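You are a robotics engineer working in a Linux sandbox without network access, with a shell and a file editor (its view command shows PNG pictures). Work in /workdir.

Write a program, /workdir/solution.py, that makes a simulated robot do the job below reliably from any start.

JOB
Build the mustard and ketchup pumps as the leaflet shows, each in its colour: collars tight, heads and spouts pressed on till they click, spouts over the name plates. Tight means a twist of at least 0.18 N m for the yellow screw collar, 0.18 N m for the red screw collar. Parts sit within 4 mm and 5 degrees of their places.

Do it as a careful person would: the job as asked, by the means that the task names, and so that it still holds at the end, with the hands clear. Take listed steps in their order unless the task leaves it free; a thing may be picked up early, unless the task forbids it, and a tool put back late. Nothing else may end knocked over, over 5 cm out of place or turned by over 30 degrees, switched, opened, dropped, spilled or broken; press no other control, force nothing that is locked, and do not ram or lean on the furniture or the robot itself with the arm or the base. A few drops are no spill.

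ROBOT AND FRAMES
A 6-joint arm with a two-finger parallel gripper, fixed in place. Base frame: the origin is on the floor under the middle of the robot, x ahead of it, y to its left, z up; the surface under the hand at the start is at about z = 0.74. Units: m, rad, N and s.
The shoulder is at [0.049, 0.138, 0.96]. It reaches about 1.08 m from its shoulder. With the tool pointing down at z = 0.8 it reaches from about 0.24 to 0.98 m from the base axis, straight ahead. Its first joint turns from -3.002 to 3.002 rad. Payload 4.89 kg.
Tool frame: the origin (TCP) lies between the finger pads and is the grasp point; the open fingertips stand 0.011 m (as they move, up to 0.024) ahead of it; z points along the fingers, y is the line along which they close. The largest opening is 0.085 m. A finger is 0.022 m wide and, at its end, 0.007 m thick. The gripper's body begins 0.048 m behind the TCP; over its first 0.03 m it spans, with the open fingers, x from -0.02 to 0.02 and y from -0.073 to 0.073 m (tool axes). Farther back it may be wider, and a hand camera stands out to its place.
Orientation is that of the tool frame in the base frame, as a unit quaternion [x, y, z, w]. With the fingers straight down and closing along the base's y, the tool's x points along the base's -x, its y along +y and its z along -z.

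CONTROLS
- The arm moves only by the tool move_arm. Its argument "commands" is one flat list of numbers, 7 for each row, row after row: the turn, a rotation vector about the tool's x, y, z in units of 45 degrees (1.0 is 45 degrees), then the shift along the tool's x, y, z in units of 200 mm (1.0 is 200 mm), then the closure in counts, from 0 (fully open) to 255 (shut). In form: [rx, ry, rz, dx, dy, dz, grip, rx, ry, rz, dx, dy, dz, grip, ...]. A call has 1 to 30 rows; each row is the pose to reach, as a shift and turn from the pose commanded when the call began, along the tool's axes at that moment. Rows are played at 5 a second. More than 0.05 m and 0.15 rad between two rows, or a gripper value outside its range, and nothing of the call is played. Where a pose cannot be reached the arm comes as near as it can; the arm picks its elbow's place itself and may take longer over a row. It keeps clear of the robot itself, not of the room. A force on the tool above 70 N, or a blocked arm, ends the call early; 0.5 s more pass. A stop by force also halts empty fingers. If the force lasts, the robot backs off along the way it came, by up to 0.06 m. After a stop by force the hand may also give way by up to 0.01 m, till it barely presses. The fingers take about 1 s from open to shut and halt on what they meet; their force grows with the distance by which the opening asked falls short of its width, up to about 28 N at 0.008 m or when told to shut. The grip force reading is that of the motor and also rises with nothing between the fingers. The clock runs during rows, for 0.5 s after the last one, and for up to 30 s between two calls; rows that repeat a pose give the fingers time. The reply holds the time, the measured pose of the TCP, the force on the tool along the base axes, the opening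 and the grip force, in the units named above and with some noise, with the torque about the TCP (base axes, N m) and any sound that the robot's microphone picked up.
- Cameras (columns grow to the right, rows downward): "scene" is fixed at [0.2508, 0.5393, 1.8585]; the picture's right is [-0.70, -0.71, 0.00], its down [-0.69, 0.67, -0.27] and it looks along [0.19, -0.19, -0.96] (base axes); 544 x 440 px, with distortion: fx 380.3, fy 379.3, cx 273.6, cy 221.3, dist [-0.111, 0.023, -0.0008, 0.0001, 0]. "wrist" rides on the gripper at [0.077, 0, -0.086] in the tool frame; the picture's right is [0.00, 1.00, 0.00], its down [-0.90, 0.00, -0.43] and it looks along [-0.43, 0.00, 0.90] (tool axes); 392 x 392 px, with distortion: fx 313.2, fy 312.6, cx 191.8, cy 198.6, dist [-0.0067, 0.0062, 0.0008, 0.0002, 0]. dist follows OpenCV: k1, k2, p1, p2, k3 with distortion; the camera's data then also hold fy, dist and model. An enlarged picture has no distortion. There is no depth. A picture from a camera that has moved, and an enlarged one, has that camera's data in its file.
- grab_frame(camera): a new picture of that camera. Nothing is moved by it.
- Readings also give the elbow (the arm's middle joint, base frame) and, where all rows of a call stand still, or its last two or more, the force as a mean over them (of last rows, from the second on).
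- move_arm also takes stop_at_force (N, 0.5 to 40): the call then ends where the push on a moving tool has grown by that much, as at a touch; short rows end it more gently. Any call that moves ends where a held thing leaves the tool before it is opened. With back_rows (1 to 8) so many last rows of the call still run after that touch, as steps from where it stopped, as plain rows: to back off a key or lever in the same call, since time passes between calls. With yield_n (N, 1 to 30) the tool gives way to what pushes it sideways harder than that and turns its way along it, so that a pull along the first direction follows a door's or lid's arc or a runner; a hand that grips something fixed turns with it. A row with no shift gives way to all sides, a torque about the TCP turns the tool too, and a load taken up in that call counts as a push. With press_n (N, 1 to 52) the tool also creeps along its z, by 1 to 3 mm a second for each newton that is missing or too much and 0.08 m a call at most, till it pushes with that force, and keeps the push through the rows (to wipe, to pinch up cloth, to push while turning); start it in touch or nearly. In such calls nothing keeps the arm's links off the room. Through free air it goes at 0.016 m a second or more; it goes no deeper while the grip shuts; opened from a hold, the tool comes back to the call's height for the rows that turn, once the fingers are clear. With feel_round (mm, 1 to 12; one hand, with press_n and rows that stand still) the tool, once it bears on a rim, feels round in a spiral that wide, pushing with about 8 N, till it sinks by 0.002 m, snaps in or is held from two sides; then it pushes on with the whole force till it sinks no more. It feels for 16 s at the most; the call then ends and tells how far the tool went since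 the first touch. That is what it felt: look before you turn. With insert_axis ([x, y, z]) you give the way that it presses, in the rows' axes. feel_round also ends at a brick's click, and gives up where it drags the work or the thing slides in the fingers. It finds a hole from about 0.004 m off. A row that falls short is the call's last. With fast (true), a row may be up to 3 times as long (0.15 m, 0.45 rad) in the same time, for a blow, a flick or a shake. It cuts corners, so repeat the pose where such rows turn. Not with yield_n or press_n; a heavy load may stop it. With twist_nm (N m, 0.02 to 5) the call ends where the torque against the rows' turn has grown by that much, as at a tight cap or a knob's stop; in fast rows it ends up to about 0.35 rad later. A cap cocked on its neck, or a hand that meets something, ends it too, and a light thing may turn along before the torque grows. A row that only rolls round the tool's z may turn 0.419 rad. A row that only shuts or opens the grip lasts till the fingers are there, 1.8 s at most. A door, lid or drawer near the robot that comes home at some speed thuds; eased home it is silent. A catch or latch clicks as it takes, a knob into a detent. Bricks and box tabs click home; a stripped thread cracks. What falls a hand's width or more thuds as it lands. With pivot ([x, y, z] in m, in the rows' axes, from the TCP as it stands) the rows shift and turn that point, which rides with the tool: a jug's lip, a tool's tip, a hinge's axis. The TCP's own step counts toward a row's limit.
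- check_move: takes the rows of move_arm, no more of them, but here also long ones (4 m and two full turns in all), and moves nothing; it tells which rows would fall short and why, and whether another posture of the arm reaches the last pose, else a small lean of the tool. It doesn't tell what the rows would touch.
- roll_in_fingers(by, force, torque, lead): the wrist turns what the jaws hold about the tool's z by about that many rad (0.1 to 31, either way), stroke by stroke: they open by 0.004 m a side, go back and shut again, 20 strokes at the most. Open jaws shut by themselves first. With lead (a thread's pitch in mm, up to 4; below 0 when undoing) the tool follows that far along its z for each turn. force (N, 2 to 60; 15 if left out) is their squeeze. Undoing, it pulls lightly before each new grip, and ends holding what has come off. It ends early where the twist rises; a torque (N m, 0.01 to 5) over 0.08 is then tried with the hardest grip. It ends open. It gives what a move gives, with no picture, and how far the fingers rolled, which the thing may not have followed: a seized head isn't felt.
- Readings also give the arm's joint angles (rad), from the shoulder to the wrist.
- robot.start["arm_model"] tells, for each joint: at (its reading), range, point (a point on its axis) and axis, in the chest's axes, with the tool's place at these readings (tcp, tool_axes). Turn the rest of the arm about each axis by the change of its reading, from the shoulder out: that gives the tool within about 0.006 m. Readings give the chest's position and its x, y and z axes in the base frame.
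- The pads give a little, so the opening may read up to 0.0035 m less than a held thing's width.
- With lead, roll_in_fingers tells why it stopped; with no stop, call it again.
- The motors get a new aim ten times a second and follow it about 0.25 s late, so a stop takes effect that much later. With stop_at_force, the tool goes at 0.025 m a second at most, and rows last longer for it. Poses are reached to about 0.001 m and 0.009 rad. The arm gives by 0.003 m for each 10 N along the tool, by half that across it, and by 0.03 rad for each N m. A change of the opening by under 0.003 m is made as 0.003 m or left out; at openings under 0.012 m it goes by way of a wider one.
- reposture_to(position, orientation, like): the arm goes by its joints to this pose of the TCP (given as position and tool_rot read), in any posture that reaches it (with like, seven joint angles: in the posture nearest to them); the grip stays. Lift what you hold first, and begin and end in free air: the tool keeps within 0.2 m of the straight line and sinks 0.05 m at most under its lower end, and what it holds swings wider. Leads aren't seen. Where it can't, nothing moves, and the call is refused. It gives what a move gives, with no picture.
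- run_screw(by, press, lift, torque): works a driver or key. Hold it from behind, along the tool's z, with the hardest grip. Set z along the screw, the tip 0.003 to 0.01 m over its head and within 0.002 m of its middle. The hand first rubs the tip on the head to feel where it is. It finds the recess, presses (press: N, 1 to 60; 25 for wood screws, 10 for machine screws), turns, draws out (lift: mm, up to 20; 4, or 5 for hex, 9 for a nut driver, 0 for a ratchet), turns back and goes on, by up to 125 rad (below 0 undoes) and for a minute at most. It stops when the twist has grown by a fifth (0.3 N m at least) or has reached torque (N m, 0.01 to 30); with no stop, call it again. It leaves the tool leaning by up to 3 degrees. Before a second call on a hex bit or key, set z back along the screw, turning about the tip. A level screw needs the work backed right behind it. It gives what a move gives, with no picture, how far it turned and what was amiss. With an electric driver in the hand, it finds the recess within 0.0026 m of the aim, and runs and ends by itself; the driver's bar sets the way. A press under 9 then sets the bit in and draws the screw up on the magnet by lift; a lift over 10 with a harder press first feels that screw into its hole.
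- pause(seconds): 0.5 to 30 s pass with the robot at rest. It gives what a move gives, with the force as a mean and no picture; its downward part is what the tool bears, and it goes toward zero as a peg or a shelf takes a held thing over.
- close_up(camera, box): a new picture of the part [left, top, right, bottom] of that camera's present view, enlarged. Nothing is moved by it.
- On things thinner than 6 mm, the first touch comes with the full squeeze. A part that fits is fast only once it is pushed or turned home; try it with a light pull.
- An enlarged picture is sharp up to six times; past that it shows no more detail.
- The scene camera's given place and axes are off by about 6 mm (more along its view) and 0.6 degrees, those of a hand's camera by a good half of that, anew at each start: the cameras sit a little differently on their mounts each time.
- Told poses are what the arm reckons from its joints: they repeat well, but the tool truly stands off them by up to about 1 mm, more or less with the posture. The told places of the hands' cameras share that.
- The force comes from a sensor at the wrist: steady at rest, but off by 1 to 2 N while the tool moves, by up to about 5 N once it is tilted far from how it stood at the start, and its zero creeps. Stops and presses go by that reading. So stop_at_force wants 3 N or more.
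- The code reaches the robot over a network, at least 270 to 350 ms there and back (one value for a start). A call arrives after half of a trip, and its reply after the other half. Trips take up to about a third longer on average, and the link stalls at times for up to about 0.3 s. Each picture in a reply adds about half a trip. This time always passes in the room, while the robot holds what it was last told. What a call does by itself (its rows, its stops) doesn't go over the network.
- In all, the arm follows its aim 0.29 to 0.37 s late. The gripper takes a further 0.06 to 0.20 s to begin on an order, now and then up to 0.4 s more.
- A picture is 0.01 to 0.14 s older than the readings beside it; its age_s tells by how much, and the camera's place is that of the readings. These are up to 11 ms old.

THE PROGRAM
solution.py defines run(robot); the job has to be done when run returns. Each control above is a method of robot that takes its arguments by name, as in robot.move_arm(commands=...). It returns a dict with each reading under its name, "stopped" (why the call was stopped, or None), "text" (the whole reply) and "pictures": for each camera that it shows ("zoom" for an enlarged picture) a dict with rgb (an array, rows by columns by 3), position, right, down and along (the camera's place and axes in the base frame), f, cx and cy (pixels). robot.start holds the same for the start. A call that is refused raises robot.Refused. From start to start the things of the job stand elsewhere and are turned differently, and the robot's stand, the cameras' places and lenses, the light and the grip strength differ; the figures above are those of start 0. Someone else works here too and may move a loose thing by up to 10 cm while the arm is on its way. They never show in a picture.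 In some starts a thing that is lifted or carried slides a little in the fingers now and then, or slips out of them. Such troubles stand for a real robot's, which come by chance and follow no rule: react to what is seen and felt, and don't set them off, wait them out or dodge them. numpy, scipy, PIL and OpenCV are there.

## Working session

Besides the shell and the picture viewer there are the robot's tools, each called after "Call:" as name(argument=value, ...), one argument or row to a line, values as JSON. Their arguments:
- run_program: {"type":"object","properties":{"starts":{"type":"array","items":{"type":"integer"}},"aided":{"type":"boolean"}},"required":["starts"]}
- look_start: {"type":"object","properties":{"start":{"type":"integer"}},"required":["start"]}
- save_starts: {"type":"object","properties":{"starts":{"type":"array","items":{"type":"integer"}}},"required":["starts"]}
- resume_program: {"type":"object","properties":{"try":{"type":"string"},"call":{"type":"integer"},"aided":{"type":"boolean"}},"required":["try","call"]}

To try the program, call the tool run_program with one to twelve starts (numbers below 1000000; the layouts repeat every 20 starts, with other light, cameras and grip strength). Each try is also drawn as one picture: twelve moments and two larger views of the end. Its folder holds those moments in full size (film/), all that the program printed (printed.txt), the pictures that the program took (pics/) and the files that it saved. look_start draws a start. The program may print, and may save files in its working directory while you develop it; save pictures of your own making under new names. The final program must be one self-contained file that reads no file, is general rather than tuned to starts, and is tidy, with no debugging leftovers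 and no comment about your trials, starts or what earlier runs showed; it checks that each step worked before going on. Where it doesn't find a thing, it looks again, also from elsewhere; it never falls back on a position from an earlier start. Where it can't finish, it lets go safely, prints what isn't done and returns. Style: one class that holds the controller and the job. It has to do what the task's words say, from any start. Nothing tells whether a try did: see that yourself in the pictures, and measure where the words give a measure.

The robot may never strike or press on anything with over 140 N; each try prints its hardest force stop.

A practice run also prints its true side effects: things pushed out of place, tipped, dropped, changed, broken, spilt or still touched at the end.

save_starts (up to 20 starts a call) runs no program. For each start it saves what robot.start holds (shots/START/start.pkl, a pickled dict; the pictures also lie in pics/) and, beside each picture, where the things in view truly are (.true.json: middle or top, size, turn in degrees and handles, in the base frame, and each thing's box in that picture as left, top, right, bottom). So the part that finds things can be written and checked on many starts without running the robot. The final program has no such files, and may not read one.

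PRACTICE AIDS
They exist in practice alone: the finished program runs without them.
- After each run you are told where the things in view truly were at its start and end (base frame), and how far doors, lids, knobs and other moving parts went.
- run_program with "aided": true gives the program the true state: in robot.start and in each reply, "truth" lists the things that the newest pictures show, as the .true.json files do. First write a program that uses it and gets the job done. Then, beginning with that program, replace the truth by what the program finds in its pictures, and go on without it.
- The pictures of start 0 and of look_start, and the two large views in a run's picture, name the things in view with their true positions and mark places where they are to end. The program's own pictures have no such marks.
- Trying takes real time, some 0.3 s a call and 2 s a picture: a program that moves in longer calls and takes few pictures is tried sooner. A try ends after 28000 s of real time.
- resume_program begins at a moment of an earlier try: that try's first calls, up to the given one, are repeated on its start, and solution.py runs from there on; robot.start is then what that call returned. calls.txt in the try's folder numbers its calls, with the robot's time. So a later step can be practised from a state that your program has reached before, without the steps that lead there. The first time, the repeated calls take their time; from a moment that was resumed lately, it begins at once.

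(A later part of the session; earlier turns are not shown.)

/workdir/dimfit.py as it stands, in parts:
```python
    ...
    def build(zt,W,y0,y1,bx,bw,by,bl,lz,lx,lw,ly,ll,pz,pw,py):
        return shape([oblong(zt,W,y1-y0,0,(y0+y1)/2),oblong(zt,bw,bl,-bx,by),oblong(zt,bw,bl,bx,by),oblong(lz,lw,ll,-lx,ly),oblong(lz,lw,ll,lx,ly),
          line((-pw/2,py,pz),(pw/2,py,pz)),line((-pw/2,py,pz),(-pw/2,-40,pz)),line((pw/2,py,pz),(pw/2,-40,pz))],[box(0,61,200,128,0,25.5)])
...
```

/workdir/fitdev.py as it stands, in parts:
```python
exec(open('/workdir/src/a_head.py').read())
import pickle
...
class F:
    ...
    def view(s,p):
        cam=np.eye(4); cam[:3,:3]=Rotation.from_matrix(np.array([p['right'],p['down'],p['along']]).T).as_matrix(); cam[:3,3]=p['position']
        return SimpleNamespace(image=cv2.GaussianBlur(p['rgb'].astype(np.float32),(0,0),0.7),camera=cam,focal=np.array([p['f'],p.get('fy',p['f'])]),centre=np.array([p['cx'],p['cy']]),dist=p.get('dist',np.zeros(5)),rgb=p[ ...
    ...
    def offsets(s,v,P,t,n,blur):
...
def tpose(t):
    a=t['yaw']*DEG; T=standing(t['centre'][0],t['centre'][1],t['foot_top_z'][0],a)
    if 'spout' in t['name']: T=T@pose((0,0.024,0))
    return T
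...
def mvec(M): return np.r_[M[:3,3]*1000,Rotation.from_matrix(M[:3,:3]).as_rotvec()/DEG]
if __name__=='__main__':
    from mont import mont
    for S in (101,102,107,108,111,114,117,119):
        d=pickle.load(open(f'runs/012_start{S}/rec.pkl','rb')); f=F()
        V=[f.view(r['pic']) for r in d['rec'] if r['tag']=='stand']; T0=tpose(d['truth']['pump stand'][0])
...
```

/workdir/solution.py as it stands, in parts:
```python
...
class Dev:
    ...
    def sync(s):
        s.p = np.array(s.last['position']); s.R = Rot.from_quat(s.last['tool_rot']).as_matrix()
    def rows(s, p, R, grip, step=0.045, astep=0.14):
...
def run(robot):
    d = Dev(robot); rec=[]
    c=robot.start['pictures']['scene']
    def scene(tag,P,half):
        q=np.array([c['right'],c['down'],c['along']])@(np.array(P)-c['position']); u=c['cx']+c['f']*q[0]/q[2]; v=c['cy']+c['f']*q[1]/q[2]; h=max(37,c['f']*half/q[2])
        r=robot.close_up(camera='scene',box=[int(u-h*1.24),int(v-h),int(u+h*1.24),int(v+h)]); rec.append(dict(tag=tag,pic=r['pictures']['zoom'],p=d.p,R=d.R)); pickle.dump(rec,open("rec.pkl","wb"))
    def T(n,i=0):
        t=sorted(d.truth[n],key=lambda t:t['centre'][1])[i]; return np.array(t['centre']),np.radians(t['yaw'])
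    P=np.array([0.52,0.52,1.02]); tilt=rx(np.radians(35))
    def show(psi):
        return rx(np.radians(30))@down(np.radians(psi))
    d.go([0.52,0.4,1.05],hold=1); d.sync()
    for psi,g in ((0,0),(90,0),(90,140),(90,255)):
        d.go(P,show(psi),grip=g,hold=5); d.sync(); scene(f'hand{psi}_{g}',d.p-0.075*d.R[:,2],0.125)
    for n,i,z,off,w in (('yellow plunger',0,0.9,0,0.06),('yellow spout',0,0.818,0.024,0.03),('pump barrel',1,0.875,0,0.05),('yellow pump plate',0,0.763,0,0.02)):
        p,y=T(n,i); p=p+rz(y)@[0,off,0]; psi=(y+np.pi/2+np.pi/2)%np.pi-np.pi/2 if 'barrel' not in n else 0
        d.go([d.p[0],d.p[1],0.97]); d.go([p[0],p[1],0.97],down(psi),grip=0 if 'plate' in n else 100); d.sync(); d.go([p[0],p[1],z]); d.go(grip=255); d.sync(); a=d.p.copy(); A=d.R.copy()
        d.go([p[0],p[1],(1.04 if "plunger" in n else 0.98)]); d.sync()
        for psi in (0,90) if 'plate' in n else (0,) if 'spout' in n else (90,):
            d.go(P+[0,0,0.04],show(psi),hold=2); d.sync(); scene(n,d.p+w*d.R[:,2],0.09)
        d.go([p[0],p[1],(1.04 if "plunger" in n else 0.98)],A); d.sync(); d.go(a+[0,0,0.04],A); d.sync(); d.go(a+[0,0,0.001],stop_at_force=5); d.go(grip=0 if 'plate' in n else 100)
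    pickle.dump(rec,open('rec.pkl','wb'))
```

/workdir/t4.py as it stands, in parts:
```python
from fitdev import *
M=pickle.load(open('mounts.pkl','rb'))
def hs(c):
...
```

View /workdir/v/a.png

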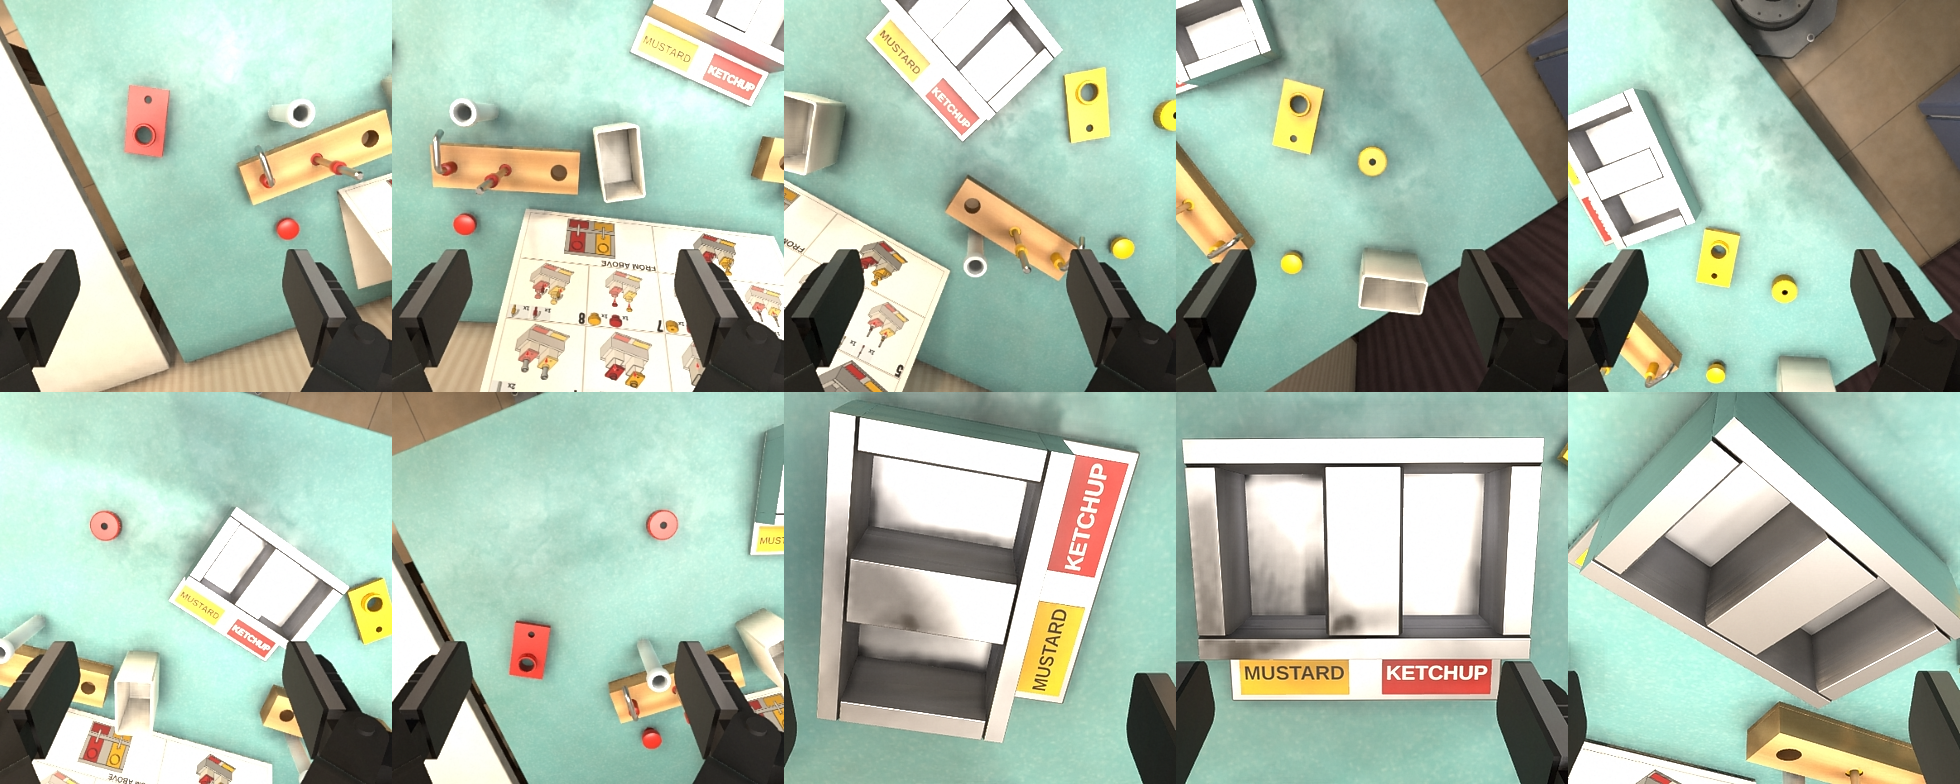

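```bash
cd /workdir && cp src/a_head.py src_old_head.py && sed -i "s#/workdir/src/a_head.py#/workdir/src_old_head.py#" fitdev.py
cat > src/a_head.py <<'E'
"""Builds the mustard and ketchup pumps on their stand, guided by the wrist camera.

Shapes and grips are listed in mm, in each thing's own frame (origin in the middle of its foot,
z up). Everything else is in metres and radians; poses are 4 x 4 matrices in the base frame.
"""
from types import SimpleNamespace

import cv2
import numpy as np
from scipy.spatial.transform import Rotation

MM = 0.001
DEG = np.pi / 180
TABLE = 0.74
UP = np.array([0.0, 0.0, 1.0])
WORK_AREA = (0.16, -0.60, 1.16, 0.92)
COLOURS = ('yellow', 'red')
PAINTS = ('yellow', 'red', 'wood', 'pale')

SHOULDER = np.array([0.06, 0.0, 0.96])
UPPER_ARM, FOREARM, SIDE_STEP, WRIST_LINK, HAND_LENGTH = 0.425, 0.392, 0.134, 0.1, 0.242
WIDEST = 85 * MM


# ---------------------------------------------------------------------------------- geometry

def pose(position=(0, 0, 0), turn=(0, 0, 0)):
    """A pose from a position and a rotation vector."""
    matrix = np.eye(4)
    matrix[:3, :3] = Rotation.from_rotvec(turn).as_matrix()
    matrix[:3, 3] = position
    return matrix


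def yawed(angle):
    return pose(turn=(0, 0, angle))


def pitched(angle):
    return pose(turn=(0, angle, 0))


def lifted(frame, height):
    return pose((0, 0, height)) @ frame


def backed(tool, distance):
    return tool @ pose((0, 0, -distance))


def inverse(frame):
    return np.linalg.inv(frame)


def turn_of(frame):
    return Rotation.from_matrix(frame[..., :3, :3]).as_rotvec()


def yaw_of(frame):
    return np.arctan2(frame[1, 0], frame[0, 0])


def angle_between(a, b):
    return np.arccos(np.clip(np.sum(unit(a) * unit(b), axis=-1), -1, 1))


def unit(vectors):
    return vectors / np.maximum(np.linalg.norm(vectors, axis=-1, keepdims=True), 1e-9)


def carried(frame, points):
    """Points of a frame (or of a stack of frames) in the coordinates of its parent."""
    return points @ np.swapaxes(frame[..., :3, :3], -1, -2) + frame[..., None, :3, 3]


def ring(z, diameter, y=0):
    """Points and tangents of a level circle."""
    angle = np.linspace(0, 2 * np.pi, int(20 + diameter), endpoint=False)
    cos, sin, zero = np.cos(angle), np.sin(angle), 0 * angle
    return np.c_[diameter / 2 * cos, y + diameter / 2 * sin, z + zero, -sin, cos, zero]


def line(start, end):
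    """Points and tangents of a straight edge, short of its corners."""
    way = np.subtract(end, start)
    length = np.linalg.norm(way)
    along = np.linspace(3 / length, 1 - 3 / length, int(2.3 * np.sqrt(length)))
    return np.c_[start + along[:, None] * way, np.tile(way / length, (len(along), 1))]


def outline(*corners):
    return np.vstack([line(a, b) for a, b in zip(corners, corners[1:] + corners[:1])])


def oblong(z, width, length, x=0, y=0):
    return outline(*[(x + i * width / 2, y + j * length / 2, z)
                     for i, j in ((-1, -1), (1, -1), (1, 1), (-1, 1))])


def box(z0, z1, width, length, x=0, y=0, corner=0, paint=None):
    """An upright prism with rounded corners."""
    return SimpleNamespace(middle=np.array([x, y, (z0 + z1) / 2]) * MM, corner=corner * MM,
                           half=np.array([width, length, z1 - z0]) / 2 * MM, paint=paint)


def drum(z0, z1, diameter, y=0, paint=None):
    return box(z0, z1, diameter, diameter, 0, y, diameter / 2, paint)


def skin(solids, spacing):
    """Points spread over the surfaces of some solids."""
    points = []
    for solid in solids:
        steps = [np.linspace(-1, 1, int(np.ceil(2 * half / spacing)) + 1) for half in solid.half]
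        grid = np.stack(np.meshgrid(*steps), axis=-1).reshape(-1, 3)
        grid = grid[np.abs(grid).max(axis=1) == 1] * solid.half
        straight = solid.half - (solid.corner, solid.corner, 0)
        core = np.clip(grid, -straight, straight)
        bulge = np.minimum(np.linalg.norm(grid - core, axis=1, keepdims=True), solid.corner)
        points.append(solid.middle + core + unit(grid - core) * bulge)
    return np.vstack(points)


def distance_to(solids, frame, points):
    """Signed distance from points to the nearest of some solids."""
    local = (points - frame[:3, 3]) @ frame[:3, :3]
    nearest = np.inf
    for solid in solids:
        x, y, z = np.moveaxis(np.abs(local - solid.middle) - solid.half, -1, 0)
        x, y = x + solid.corner, y + solid.corner
        side = np.hypot(x.clip(0), y.clip(0)) + np.minimum(np.maximum(x, y), 0) - solid.corner
        whole = np.hypot(side.clip(0), z.clip(0)) + np.minimum(np.maximum(side, z), 0)
        nearest = np.minimum(nearest, whole)
    return nearest


# ---------------------------------------------------------------------------------- the things

def shape(edges, solids, tubes=(), period=2 * np.pi):
    """Edges and the flanks of tubes show in pictures; solids hide, collide and bear paint.

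    The period is the turn after which the shape looks the same (0 for a round one).
    """
    points = skin(solids, 8 * MM)
    low, high = points.min(axis=0), points.max(axis=0)
    return SimpleNamespace(edges=edges, solids=solids, tubes=tubes, period=period, skin=points,
                           middle=(low + high) / 2, radius=np.linalg.norm(high - low) / 2)


SHAPES = {
    'stand': shape(
        [oblong(62, 199.2, 127.7, 0, 25.6),
         oblong(62, 62.4, 101.9, -52, 25.6), oblong(62, 62.4, 101.9, 52, 25.6),
         oblong(10.7, 80.2, 39.1, -52, -64.1), oblong(10.7, 80.2, 39.1, 52, -64.1)],
        [box(0, 62, 199, 127.5, 0, 25.6, paint='pale'), box(0, 9, 200, 52, 0, -63.5),
         box(9, 10.7, 80, 39, -52, -64.1, paint='yellow'),
         box(9, 10.7, 80, 39, 52, -64.1, paint='red')]),
    'leaflet': shape(
        [outline((-210, -96, 0), (210, -96, 0), (210, 0, 265), (-210, 0, 265))],
        [box(z, z + 33, 420, 180 - 0.7 * z, paint='pale') for z in range(0, 264, 33)]),
    'block': shape(
        [oblong(34, 219, 63)], [box(0, 34, 220, 64, paint='wood')], period=np.pi),
    'well': shape(
        [oblong(95, 56, 96), oblong(95, 51, 91)],
        [box(0, 95, 56, 96, corner=4, paint='pale')], period=np.pi),
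    'plate': shape(
        [oblong(18, 57.8, 97.9), ring(18, 11.5, -32), ring(30, 32, 20), ring(30, 28, 20),
         ring(28.5, 25, 20)],
        [box(8, 18, 58, 98, paint='own'), box(0, 8, 48, 88, paint='own'), drum(18, 28, 33, 20)]),
    'barrel': shape(
        [ring(119, 30.5), ring(119, 23), ring(107.5, 32.6), ring(0, 24)],
        [drum(107.5, 116, 32.5, paint='pale'), drum(116, 119, 30.5, paint='pale'),
         drum(0, 107.5, 24)],
        [((0, 0, 3), (0, 0, 107), 24)], period=0),
    'plunger': shape(
        [ring(152, 5), ring(150, 10), ring(104, 17), ring(90, 17), ring(26, 17), ring(0, 17)],
        [drum(0, 26, 17, paint='own'), drum(26, 150, 10), drum(90, 104, 17, paint='own')],
        [((0, 0, 104), (0, 0, 150), 10), ((0, 0, 26), (0, 0, 87), 10),
         ((0, 0, 0), (0, 0, 26), 17), ((0, 0, 90), (0, 0, 104), 17)], period=0),
    'collar': shape(
        [ring(24, 39.7), ring(24, 11.3), ring(22.2, 44), ring(0, 44)],
        [drum(0, 22, 44, paint='own'), drum(22, 24, 39.7, paint='own')],
        [((0, 0, 0), (0, 0, 22), 44)], period=0),
    'head': shape(
        [ring(23.2, 35.3), ring(13, 35.3), ring(0, 22)],
        [drum(13, 23, 35.3, paint='own'), drum(0, 13, 22, paint='own'),
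         drum(23, 26, 25, paint='own')],
        [((0, 0, 13), (0, 0, 23), 35.3)], period=0),
    'spout': shape(
        [ring(25, 18), ring(49.5, 18)],
        [drum(25, 49.5, 18, paint='own'), drum(0, 72, 8.5), box(67.5, 76, 8.5, 44, 0, -22),
         box(54, 70, 8.5, 14, 0, -50)],
        [((0, 0, 25), (0, 0, 49.5), 18), ((0, -5, 71.7), (0, -43, 71.7), 8.6),
         ((0, -44, 68.5), (0, -53.5, 53), 8.6)]),
}


def finger_reach(opening):
    """How far the fingertips stand ahead of the TCP."""
    return np.interp(opening / MM, (18, 32, 45, 58, 72, 85), (24.1, 23.4, 21.8, 19.5, 16, 10.9)) * MM


def fingers(opening):
    """The solids of both fingers and their links, in the tool frame."""
    tip, half = finger_reach(opening) / MM, opening / MM / 2
    return [solid for side in (-1, 1) for solid in (
        box(tip - 40, tip, 22, 7, y=side * (half + 3.5)),
        box(tip - 44, tip - 6, 22, 14, y=side * (half + 7)),
        box(tip - 62, tip - 40, 30, 36, y=side * (half + 16)))]


def hand_skin(opening):
    """Points on the fingers, the gripper's body, the wrist and the camera."""
    body = [box(-100, finger_reach(opening) / MM - 62, 42, 126 + 26 * opening / WIDEST),
            drum(-300, -100, 80), box(-124, -83, 36, 36, x=85), box(-130, -105, 34, 20, x=54),
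            box(-125, -85, 24, 40, x=-45)]
    return np.vstack([skin(fingers(opening), 11 * MM), skin(body, 18 * MM)])


def arm_at(tools):
    """For a stack of tool poses: which are in reach, the last joint, and balls along the arm."""
    x_axis, y_axis, z_axis, position = np.moveaxis(tools[:, :3], -1, 0)
    wrist = position - HAND_LENGTH * z_axis - SHOULDER
    span = np.hypot(wrist[:, 0], wrist[:, 1]).clip(SIDE_STEP)
    heading = np.arctan2(wrist[:, 1], wrist[:, 0]) - np.arcsin(SIDE_STEP / span)
    ahead = np.c_[np.cos(heading), np.sin(heading), 0 * heading]
    left = np.cross(UP, ahead)
    link = unit(np.cross(z_axis, left))
    fore_end = wrist - SIDE_STEP * left - WRIST_LINK * link
    out, height = np.sum(fore_end * ahead, axis=1), fore_end[:, 2]
    cos = (out ** 2 + height ** 2 - UPPER_ARM ** 2 - FOREARM ** 2) / (2 * UPPER_ARM * FOREARM)
    bend = np.arccos(cos.clip(-1, 1))
    lean = np.arctan2(out, height) - np.arctan2(FOREARM * np.sin(bend), UPPER_ARM + FOREARM * cos)
    elbow = UPPER_ARM * (np.sin(lean)[:, None] * ahead + np.cos(lean)[:, None] * UP)
    roll = np.arctan2(np.sum(link * y_axis, axis=1), -np.sum(link * x_axis, axis=1))
    in_reach = (bend > 0.25) & (bend < 2.55) & (np.abs(roll) < 2.85) & (out > 0.08)
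    bones = ((SIDE_STEP * left, elbow + SIDE_STEP * left, 0.062), (elbow, fore_end, 0.05),
             (fore_end - 0.02 * left, fore_end + 0.16 * left, 0.045),
             (wrist - 0.13 * link, wrist + 0.02 * link, 0.045))
    along = np.linspace(0, 1, 12)[:, None]
    balls = np.concatenate([a[:, None] + along * (b - a)[:, None] for a, b, _ in bones], axis=1)
    return SimpleNamespace(in_reach=in_reach, roll=roll, balls=SHOULDER + balls,
                           radii=np.repeat([radius for *_, radius in bones], len(along)))


def paint_of(rgb):
    """Which pixels are yellow, red, wooden or pale, one channel for each."""
    hue, saturation, _ = cv2.split(cv2.cvtColor(rgb.astype(np.float32), cv2.COLOR_RGB2HSV))
    greenish = (hue > 100) & (hue < 200) & (saturation > 0.1)
    return np.dstack([(hue > 36) & (hue < 72) & (saturation > 0.33),
                      ((hue < 18) | (hue > 340)) & (saturation > 0.25),
                      (hue > 20) & (hue < 48) & (saturation > 0.28) & (saturation < 0.66),
                      (saturation < 0.33) & ~greenish]).astype(np.float32)

E
cat > src/b_see.py <<'E'

class PumpBuilder:
    """The arm's controller and the job."""

    def __init__(self, robot):
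        self.robot = robot
        self.things = []
        self.held = None
        self.mount_error = np.eye(4)
        self.tries = np.random.default_rng(0).normal(size=(1500, 12))
        self.tries[0] = 0
        self.note(robot.start)
        self.lens = self.view_from(robot.start['pictures']['wrist'])
        self.mount = inverse(self.tool) @ self.lens.camera
        self.aperture = WIDEST

    def note(self, reply):
        self.reply = reply
        self.tool = pose(reply['position'], Rotation.from_quat(reply['tool_rot']).as_rotvec())
        self.opening = reply['grip_width']

    # ------------------------------------------------------------------------------ pictures

    def view_from(self, picture):
        axes = np.c_[picture['right'], picture['down'], picture['along']]
        return SimpleNamespace(
            image=cv2.GaussianBlur(picture['rgb'].astype(np.float32), (0, 0), 0.8),
            paint=paint_of(cv2.blur(picture['rgb'], (3, 3))),
            camera=pose(picture['position'], Rotation.from_matrix(axes).as_rotvec()),
            focal=np.array([picture['f'], picture.get('fy', picture['f'])]),
            centre=np.array([picture['cx'], picture['cy']]),
            dist=picture.get('dist', np.zeros(5)), tool=self.tool, opening=self.opening)

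    def photo(self, *things):
        """A picture from the wrist, enlarged on some things or else whole."""
        if not things:
            return self.view_from(self.robot.grab_frame(camera='wrist')['pictures']['wrist'])
        self.lens.camera = self.tool @ self.mount
        points = np.vstack([carried(t.pose, SHAPES[t.kind].skin) for t in things])
        size = self.lens.image.shape[0]
        pixels = self.project(self.lens, points).clip(0, size)
        low, high = pixels.min(axis=0), pixels.max(axis=0)
        half = int(np.clip((high - low).max() / 2 + 25, 50, size / 2))
        u, v = np.clip((low + high) / 2, half, size - half).astype(int).tolist()
        reply = self.robot.close_up(camera='wrist', box=[u - half, v - half, u + half, v + half])
        return self.view_from(reply['pictures']['zoom'])

    def camera_of(self, view):
        return view.camera @ self.mount_error

    def project(self, view, points):
        camera = self.camera_of(view)
        local = (points - camera[:3, 3]) @ camera[:3, :3]
        flat = local[..., :2] / local[..., 2:].clip(1e-3)
        k1, k2, p1, p2, k3 = view.dist
        r2 = np.sum(flat ** 2, axis=-1, keepdims=True).clip(0, 2)
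        scale = 1 + r2 * (k1 + r2 * (k2 + r2 * k3)) + 2 * (flat @ (p2, p1))[..., None]
        return ((flat * scale + r2 * (p2, p1)) * view.focal + view.centre).astype(np.float32)

    def sample(self, view, layers, points):
        pixels = self.project(view, points).reshape(len(points), -1, 2)
        values = cv2.remap(layers, pixels, None, cv2.INTER_LINEAR, borderMode=cv2.BORDER_REPLICATE)
        return values.reshape(*points.shape[:-1], -1)

    @staticmethod
    def unhidden(points, eye, hiders):
        """Which points no solid hides from the eye; hiders are (solids, frame, margin)."""
        sight = unit(eye - points)[:, None] * np.geomspace(2 * MM, 0.2, 30)[:, None]
        free = np.ones(len(points), bool)
        for solids, frame, margin in hiders:
            free &= distance_to(solids, frame, points[:, None] + sight).min(axis=1) > margin
        return free

    def visible(self, thing, view, points):
        """Which of a thing's points a picture shows."""
        hiders = [(SHAPES[thing.kind].solids, thing.pose, -0.4 * MM),
                  (fingers(view.opening), view.tool, 0.5 * MM)]
        hiders += [(SHAPES[other.kind].solids, other.pose, -0.4 * MM) for other in self.things
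                   if other is not thing and self.gap(thing, other) < 0.1]
        pixels = self.project(view, points)
        shown = np.all((pixels > 4) & (pixels < np.array(view.image.shape[1::-1]) - 5), axis=1)
        if shown.any():
            shown[shown] = self.unhidden(points[shown], self.camera_of(view)[:3, 3], hiders)
        return shown

    @staticmethod
    def middle(thing):
        return carried(thing.pose, SHAPES[thing.kind].middle[None])[0]

    def gap(self, one, other):
        """The room between the balls that enclose two things."""
        return (np.linalg.norm(self.middle(one) - self.middle(other))
                - SHAPES[one.kind].radius - SHAPES[other.kind].radius)

    @staticmethod
    def contour(thing, eye):
        """Points and tangents of a thing's edges and flanks, as seen from the eye."""
        form = SHAPES[thing.kind]
        curves = list(form.edges)
        for start, end, diameter in form.tubes:
            axis = unit(np.subtract(end, start))
            toward = (eye - thing.pose[:3, 3]) @ thing.pose[:3, :3] / MM - start
            toward -= axis * (toward @ axis)
            sin = diameter / 2 / max(np.linalg.norm(toward), diameter)
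            for cos in np.sqrt(1 - sin ** 2) * np.array([-1, 1]):
                flank = diameter / 2 * (cos * np.cross(axis, unit(toward)) + sin * unit(toward))
                curves.append(line(start + flank, end + flank))
        curves = np.vstack(curves)
        points = carried(thing.pose, curves[:, :3] * MM)
        tangents = curves[:, 3:] @ thing.pose[:3, :3].T
        broadside = np.linalg.norm(np.cross(unit(eye - points), tangents), axis=1) > 0.2
        return points[broadside], tangents[broadside]

    def edges_near(self, view, points, tangents, normals, reach):
        """Offsets and strengths of the clearest edges across each point of a contour."""
        pixel = np.linalg.norm(points - view.camera[:3, 3], axis=1).mean() / view.focal[0]
        step = max(pixel / 2, reach / 80)
        across = np.arange(-int(reach / step) - 8, int(reach / step) + 9) * step
        along = np.linspace(-1, 1, 5) * max(0.6 * MM, 1.5 * pixel)
        grid = (points[:, None, None] + across[:, None, None] * normals[:, None, None]
                + along[:, None] * tangents[:, None, None])
        profile = self.sample(view, view.image, grid).mean(axis=2)
        slope = np.linalg.norm(profile[:, 2:] - profile[:, :-2], axis=2) * max(pixel / step, 1) / 2
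        before, here, after = slope[:, :-2], slope[:, 1:-1], slope[:, 2:]
        summit = ((after - before) / (2 * here - before - after).clip(1e-6)).clip(-1, 1) / 2
        rival = cv2.dilate(here, np.ones((1, 2 * int(4 * pixel / step) + 1), np.uint8))
        strength = ((here > before) & (here >= after)) * here ** 2 / (here ** 2 + 9)
        strength *= np.sqrt(here / rival.clip(1e-6))
        best = np.argsort(-strength, axis=1)[:, :8]
        return (np.take_along_axis(across[2:-2] + step * summit, best, axis=1),
                np.take_along_axis(strength, best, axis=1), np.full(len(points), pixel))

    def fit(self, thing, views, spread, pivot=None, mount_spread=(0,) * 6):
        """Moves a thing's pose onto the edges in some pictures; tells how well it matches.

        The spreads are the expected errors (mm and degrees) of the thing, along and about the
        axes of the pivot, and of the camera on its mount.
        """
        pivot = pose(thing.pose[:3, 3]) if pivot is None else pivot
        spread = np.r_[spread, mount_spread] * np.tile(np.repeat([MM, DEG], 3), 2)
        extent = max(spread[:3].max(), spread[3:6].max() * SHAPES[thing.kind].radius, spread[6:9].max())
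        moved, match, scatter = np.zeros(12), 0.0, 1.0
        while scatter * extent > 0.2 * MM:
            rows = []
            for view in views:
                camera = self.camera_of(view)
                points, tangents = self.contour(thing, camera[:3, 3])
                shown = self.visible(thing, view, points)
                if shown.sum() < 8:
                    continue
                points, tangents = points[shown], tangents[shown]
                normals = unit(np.cross(camera[:3, 3] - points, tangents))
                slopes = [sign * vectors @ frame[:3, :3] for sign, frame in ((1, pivot), (-1, camera))
                          for vectors in (normals, np.cross(points - frame[:3, 3], normals))]
                reach = 3 * scatter * extent + 1 * MM
                rows.append((np.hstack(slopes) * spread,
                             *self.edges_near(view, points, tangents, normals, reach)))
            if not rows:
                return 0.0
            step, match = self.align(*map(np.concatenate, zip(*rows)), moved, scatter, extent)
            moved += step
            step = step * spread
            shifted = pivot @ pose(step[:3], step[3:6])
            thing.pose = shifted @ inverse(pivot) @ thing.pose
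            pivot = shifted
            self.mount_error = self.mount_error @ pose(step[6:9], step[9:])
            scatter *= 0.55
        return match

    def align(self, slopes, offsets, strengths, pixels, moved, scatter, extent):
        """The step, in spreads, that best lays a contour on edges: searched, then solved."""
        blur = np.maximum(max(0.4 * scatter * extent, 0.25 * MM), 0.6 * pixels)[:, None]

        def pull(shift, some=slice(None)):
            miss = (shift[..., None] - offsets[some]) / blur[some]
            return strengths[some] * np.exp(-0.5 * miss ** 2)

        some = slice(None, None, 1 + len(slopes) // 160)
        tries = self.tries * scatter
        merit = pull(tries @ slopes[some].T, some).max(axis=2).mean(axis=1)
        step = tries[np.argmax(merit - 0.004 * np.sum((moved + tries) ** 2, axis=1))]
        for _ in range(4):
            pulls = pull(slopes @ step)
            wanted = np.take_along_axis(offsets, pulls.argmax(axis=1)[:, None], axis=1)[:, 0]
            weighted = slopes.T * pulls.max(axis=1) / (1.2 * MM) ** 2
            step = np.linalg.solve(weighted @ slopes + np.eye(12), weighted @ wanted - moved)
        return step, pull(slopes @ step).max(axis=1).mean()

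    @staticmethod
    def spots(thing):
        """Points on a thing's painted surfaces, by the channel of their paint."""
        spots = {}
        for solid in SHAPES[thing.kind].solids:
            if solid.paint:
                channel = PAINTS.index(thing.colour if solid.paint == 'own' else solid.paint)
                points = skin([solid], max(4 * MM, solid.half.max() / 6))
                spots.setdefault(channel, []).append(carried(thing.pose, points))
        return {channel: np.vstack(points) for channel, points in spots.items()}

    def paint_match(self, thing, views):
        """The share of a thing's visible surface that has the paint it should."""
        hits = [np.zeros(1)]
        for channel, points in self.spots(thing).items():
            for view in views:
                shown = points[self.visible(thing, view, points)]
                if len(shown):
                    hits.append(self.sample(view, view.paint, shown)[:, channel])
        return np.concatenate(hits).mean()

    def chart(self, views, corner, cells, cell, level):
        """The edges (as doubled angles) and the paints that pictures show on a level plane."""
        total = np.zeros((cells[1], cells[0], 7), np.float32)
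        plane = np.array([[cell, 0, corner[0]], [0, cell, corner[1]], [0, 0, level], [0, 0, 1]])
        for view in views:
            camera = self.camera_of(view)
            free = np.ones(view.image.shape[:2], np.float32)
            hiders = [(solid, view.tool) for solid in fingers(view.opening)]
            hiders += [(solid, t.pose) for t in self.things for solid in SHAPES[t.kind].solids]
            for solid, frame in hiders:
                points = carried(frame, skin([solid], max(solid.corner, solid.half.max() / 2)))
                if points[:, 2].max() > level + 5 * MM:
                    points[:, 2] = points[:, 2].clip(level)
                    pixels = self.project(view, points).clip(-3000, 3000).astype(np.int32)
                    cv2.fillConvexPoly(free, cv2.convexHull(pixels), 0)
            lens = np.c_[np.diag(np.r_[view.focal, 0])[:, :2], np.r_[view.centre, 1]]
            warp = lens @ inverse(camera)[:3] @ plane
            soft = cv2.GaussianBlur(view.image, (0, 0), 0.4 * cell * view.focal[0] / (camera[2, 3] - level))
            image, paint, free = (
                cv2.warpPerspective(layer, warp, cells, flags=cv2.INTER_LINEAR | cv2.WARP_INVERSE_MAP)
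                for layer in (soft, view.paint, free))
            dx, dy = (cv2.Sobel(image, -1, *order, scale=1 / 8) for order in ((1, 0), (0, 1)))
            xx, yy, xy = (np.einsum('ijk,ijk->ij', *pair) for pair in ((dx, dx), (dy, dy), (dx, dy)))
            edges = np.dstack([yy - xx, -2 * xy]) / (xx + yy + 60)[..., None]
            total += np.dstack([edges, paint, free]) * cv2.erode(free, None)[..., None]
        return np.ascontiguousarray(np.moveaxis(total[..., :6] / total[..., 6:].clip(0.5), -1, 0))

    def stencil(self, thing):
        """A thing from straight above: its edge points with their directions, and its spots."""
        eye = thing.pose[:3, 3] + 5 * UP
        hiders = [(SHAPES[thing.kind].solids, thing.pose, -0.4 * MM)]
        points, tangents = self.contour(thing, eye)
        shown = self.unhidden(points, eye, hiders)
        groups = {None: np.c_[points, np.arctan2(tangents[:, 1], tangents[:, 0])][shown]}
        for channel, points in self.spots(thing).items():
            inside = distance_to(hiders[0][0], thing.pose, points - 3 * MM * UP) < -1 * MM
            shown = self.unhidden(points, eye, hiders) & inside
            groups[channel] = np.c_[points, 0 * shown][shown]
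        for key, rows in groups.items():
            rows[:, 2] = TABLE + np.round((rows[:, 2] - TABLE) / (3 * MM)) * 3 * MM
            levels, counts = np.unique(rows[:, 2], return_counts=True)
            rows = rows[np.isin(rows[:, 2], levels[np.argsort(-counts, kind='stable')[:3]])]
            most = 70 if key is None else 24
            groups[key] = rows[np.linspace(0, len(rows) - 1, min(most, len(rows))).astype(int)]
        return {key: rows for key, rows in groups.items() if len(rows)}

    def candidates(self, thing, views, area, period):
        """The likeliest poses in an area for a thing that rests as its pose says."""
        radius = SHAPES[thing.kind].radius
        cell = np.clip(radius / 24, 2 * MM, 5 * MM)
        rim = int(1.5 * radius / cell) + 2
        corner = np.array(area[:2])
        width, height = ((area[2:] - corner) / cell).astype(int).tolist()
        stencil = self.stencil(thing)
        charts = {level: self.chart(views, corner - rim * cell, (width + 2 * rim, height + 2 * rim),
                                    cell, level)
                  for level in np.unique(np.vstack(list(stencil.values()))[:, 2])}
        best, best_yaw = np.zeros((2, height, width), np.float32)
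        for yaw in np.arange(0, max(period, 1e-6), min(1.6 * cell / radius, 0.15)):
            score = np.ones_like(best)
            for channel, rows in stencil.items():
                total = np.zeros_like(best)
                places = np.round(carried(yawed(yaw), rows[:, :3])[:, :2] / cell).astype(int) + rim
                for (x, y), (level, angle) in zip(places, rows[:, 2:]):
                    window = charts[level][:, y:y + height, x:x + width]
                    if channel is None:
                        total += window[0] * np.float32(np.cos(2 * (angle + yaw)))
                        total += window[1] * np.float32(np.sin(2 * (angle + yaw)))
                    else:
                        total += window[2 + channel]
                power = 1 if channel is None else 1 / (len(stencil) - 1)
                score *= (total.clip(0) / len(rows)) ** power
            best_yaw[score > best] = yaw
            best = np.maximum(best, score)
        peaks = np.argwhere((best == cv2.dilate(best, np.ones((9, 9)))) & (best > 0.08))
        return sorted(((best[y, x], pose((*(corner + cell * np.array([x, y])), 0), (0, 0, best_yaw[y, x]))
                        @ thing.pose) for y, x in peaks), key=lambda found: -found[0])

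    def overlaps(self, thing):
        points = carried(thing.pose, SHAPES[thing.kind].skin)
        for other in self.things:
            if other is not thing and self.gap(thing, other) < 0:
                if np.mean(distance_to(SHAPES[other.kind].solids, other.pose, points) < 0) > 0.1:
                    return True
        return False

    def find(self, kind, colour, views, area=WORK_AREA):
        """Looks for a thing standing on the table; gives it or None."""
        thing = SimpleNamespace(kind=kind, colour=colour, pose=pose((0, 0, TABLE)))
        found = []
        for score, frame in self.candidates(thing, views, area, SHAPES[kind].period)[:12]:
            thing = SimpleNamespace(kind=kind, colour=colour, pose=frame)
            if len(found) < 3 and not self.overlaps(thing):
                match = self.fit(thing, views, (3, 3, 0, 0, 0, 2))
                thing.merit = (score, match, self.paint_match(thing, views))
                found.append(thing)
        return found
E
cat > t5.py <<'E'
import sys,time,pickle
exec(open('src/a_head.py').read()+open('src/b_see.py').read())
np.set_printoptions(precision=2,suppress=True,linewidth=200)
def tpose(t):
    T=pose((t['centre'][0],t['centre'][1],t['foot_top_z'][0]),(0,0,t['yaw']*DEG))
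    return T@pose((0,0.024,0)) if 'spout' in t['name'] else T
def kind_of(n): return n.split()[-1]
def mvec(M): return np.r_[M[:3,3]*1000,turn_of(M)/DEG]
def load(S):
    d=pickle.load(open(f'runs/012_start{S}/rec.pkl','rb')); b=PumpBuilder(SimpleNamespace(start=d['start'])); V={'survey':[],'stand':[]}
    for r in d['rec']:
        if r['tag']!='scene': b.note(r['reading']); V[r['tag']].append(b.view_from(r['pic']))
    return d,b,V
def report(d,found,t0):
    s=''
    for t in found:
        L=[u for n,l in d['truth'].items() for u in l if kind_of(n)==t.kind and (t.colour is None or n.startswith(t.colour))]
        if L:
            u=min(L,key=lambda u:np.linalg.norm(tpose(u)[:2,3]-t.pose[:2,3])); e=mvec(inverse(tpose(u))@t.pose); p=np.degrees(SHAPES[t.kind].period) or 1e-6
            s+=f' | {np.round(t.merit,2)} err {e[0]:.1f},{e[1]:.1f},{(e[5]+p/2)%p-p/2:.1f}'
        else: s+=f' | {np.round(t.merit,2)} ?'
    print(f'  {found[0].kind if found else None} {found[0].colour if found else None} {time.time()-t0:.1f}s',s)
if __name__=='__main__':
  for S in map(int,sys.argv[1:]):
    d,b,V=load(S); print(S)
    for kind,col in [('stand',None),('leaflet',None),('block',None),('block',None),('well',None),('well',None),('barrel',None),('barrel',None)]+[(k,c) for k in('plate','collar','head') for c in COLOURS]:
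        t0=time.time(); F=b.find(kind,col,V['survey']); report(d,F,t0)
        if F: b.things.append(max(F,key=lambda t:np.prod(t.merit)))
        if kind=='stand':
            t0=time.time(); m=b.fit(b.things[0],V['stand'],(5,5,0,0,0,1.5),mount_spread=(4,4,8,.4,.4,.4)); print('  cal',round(m,2),mvec(b.mount_error),mvec(pickle.load(open('mounts.pkl','rb'))[S]),round(time.time()-t0,1))
E
python3 t5.py 101 117
```

```text
101
  stand None 2.8s  | [0.55 0.44 0.71] err -0.6,-4.2,0.3 | [0.1  0.22 0.38] err 275.1,-117.3,12.5
  cal 0.83 [ 1.11 -0.13 -6.56 -0.09  0.22 -0.  ] [ 1.1  -0.08 -6.53 -0.08  0.22  0.02] 1.6
  leaflet None 3.2s  | [0.42 0.53 0.26] err 401.3,-175.9,86.2 | [0.42 0.5  0.23] err 396.7,-243.8,86.2 | [0.42 0.58 0.23] err 394.4,-278.0,86.2
  block None 1.5s  | [0.67 0.65 0.58] err -1.3,-0.6,-0.1 | [0.52 0.47 0.36] err 1.0,-1.5,-0.1 | [0.28 0.37 0.76] err 380.0,-377.7,32.2
  block None 1.3s  | [0.52 0.47 0.36] err 1.0,-1.5,-0.1 | [0.28 0.37 0.76] err 380.0,-377.7,32.2 | [0.27 0.38 0.88] err 336.3,-405.2,32.3
  well None 2.2s  | [0.78 0.63 0.72] err 0.7,-1.2,-0.1 | [0.78 0.65 0.79] err 0.6,1.5,-0.8 | [0.41 0.36 0.91] err -15.1,-416.1,82.2
  well None 1.6s  | [0.78 0.63 0.72] err 0.7,-1.2,-0.1 | [0.41 0.36 0.91] err -15.1,-416.1,82.2 | [0.4  0.28 0.91] err -299.3,226.9,71.7
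  barrel None 1.5s  | [0.58 0.59 0.75] err 2.1,0.3,0.0 | [0.54 0.37 0.8 ] err -369.8,-9.5,0.0 | [0.53 0.52 0.73] err -0.9,-1.0,0.0
  barrel None 1.7s  | [0.54 0.37 0.8 ] err -369.8,-9.5,0.0 | [0.53 0.52 0.73] err -0.9,-1.0,0.0 | [0.36 0.32 0.99] err -241.1,-36.0,0.0
  plate yellow 4.5s  | [0.86 0.62 0.81] err -0.9,-0.2,0.3 | [0.31 0.38 0.5 ] err 19.1,20.0,90.6 | [0.31 0.4  0.51] err -21.0,19.6,-89.6
  plate red 4.2s  | [0.12 0.25 0.41] err 117.6,1095.0,157.3 | [0.11 0.23 0.12] err -90.5,72.8,-45.6 | [0.11 0.39 0.11] err 507.4,281.3,-77.1
  collar yellow 1.9s  | [0.79 0.42 0.42] err -0.6,1.6,0.0 | [0.45 0.25 0.46] err -129.2,85.4,-0.0 | [0.19 0.3  0.2 ] err -212.6,-612.7,-0.0
  collar red 2.0s  | [0.87 0.65 0.84] err -0.1,-0.4,0.0 | [0.18 0.37 0.25] err 565.0,166.1,0.0 | [0.11 0.23 0.23] err 288.3,128.1,-0.0
  head yellow 1.5s  | [0.83 0.56 0.89] err 1.2,0.9,-0.0 | [0.38 0.35 0.83] err -407.3,370.5,-0.0 | [0.36 0.32 0.75] err -374.5,411.7,-0.0
  head red 1.5s  | [0.34 0.38 0.86] err -7.3,373.6,0.0 | [0.34 0.47 0.48] err 397.4,162.4,-0.0 | [0.3  0.38 0.87] err 36.6,361.0,0.0
117
  stand None 2.5s  | [0.3  0.31 0.59] err -4.4,-4.2,-0.3 | [0.11 0.22 0.44] err -38.2,-309.2,-63.4 | [0.08 0.24 0.35] err -29.5,-423.4,-162.9
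  cal 0.81 [  3.4   -1.1  -13.53  -0.39   0.25  -0.13] [  3.43  -1.1  -13.53  -0.39   0.25  -0.11] 1.1
  leaflet None 2.7s  | [0.38 0.27 0.37] err -8.7,-184.9,178.5 | [0.36 0.46 0.87] err 0.6,1.8,0.3 | [0.31 0.29 0.74] err 143.0,79.7,81.1
  block None 1.2s  | [0.67 0.52 0.4 ] err 1.2,-0.3,0.2 | [0.59 0.58 0.45] err 0.4,-0.7,0.2 | [0.42 0.43 0.39] err -31.2,-1.0,0.3
  block None 1.1s  | [0.67 0.52 0.4 ] err 1.2,-0.3,0.2 | [0.36 0.38 0.94] err 94.5,-519.3,5.0 | [0.33 0.4  0.96] err 46.7,-523.5,5.1
  well None 1.7s  | [0.91 0.56 0.77] err 0.2,-0.4,0.2 | [0.71 0.45 0.85] err 1.0,1.9,0.2 | [0.46 0.3  0.27] err 53.0,4.6,4.9
  well None 1.7s  | [0.71 0.45 0.85] err 1.0,1.9,0.2 | [0.4  0.37 0.82] err 568.4,99.1,78.3 | [0.4  0.31 0.68] err 543.5,83.6,-10.7
  barrel None 1.7s  | [0.65 0.43 0.94] err -0.6,0.5,0.0 | [0.6  0.47 0.95] err -0.3,0.2,0.0 | [0.26 0.26 0.96] err 77.0,549.7,-0.0
  barrel None 2.0s  | [0.65 0.43 0.94] err -0.6,0.5,0.0 | [0.26 0.26 0.96] err 77.0,549.7,-0.0 | [0.25 0.31 0.32] err 117.3,235.4,-0.0
  plate yellow 5.0s  | [0.89 0.57 0.81] err -0.6,1.0,0.4 | [0.32 0.37 0.45] err -20.2,21.8,-90.8 | [0.32 0.4  0.51] err 19.1,21.5,90.4
  plate red 4.0s  | [0.89 0.64 0.85] err 0.9,-0.3,0.6 | [0.33 0.39 0.45] err -19.2,19.8,-90.3 | [0.32 0.42 0.57] err 20.6,20.2,91.3
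  collar yellow 1.7s  | [0.88 0.61 0.87] err -0.0,-1.2,0.0 | [0.45 0.26 0.5 ] err 85.4,195.0,-0.0
  collar red 1.9s  | [0.85 0.66 0.83] err 0.7,-0.1,0.0 | [0.43 0.27 0.42] err -50.5,382.0,0.0 | [0.11 0.24 0.79] err -857.6,-205.9,-0.0
  head yellow 1.5s  | [0.76 0.7  0.9 ] err 1.2,0.6,0.0 | [0.4  0.29 0.75] err 312.1,306.6,0.0 | [0.36 0.32 0.74] err 348.4,337.2,0.0
  head red 1.8s  | [0.81 0.75 0.8 ] err 0.5,1.0,-0.0 | [0.23 0.36 0.64] err 398.2,-267.8,-0.0 | [0.21 0.34 0.64] err 392.6,-222.6,-0.0
```

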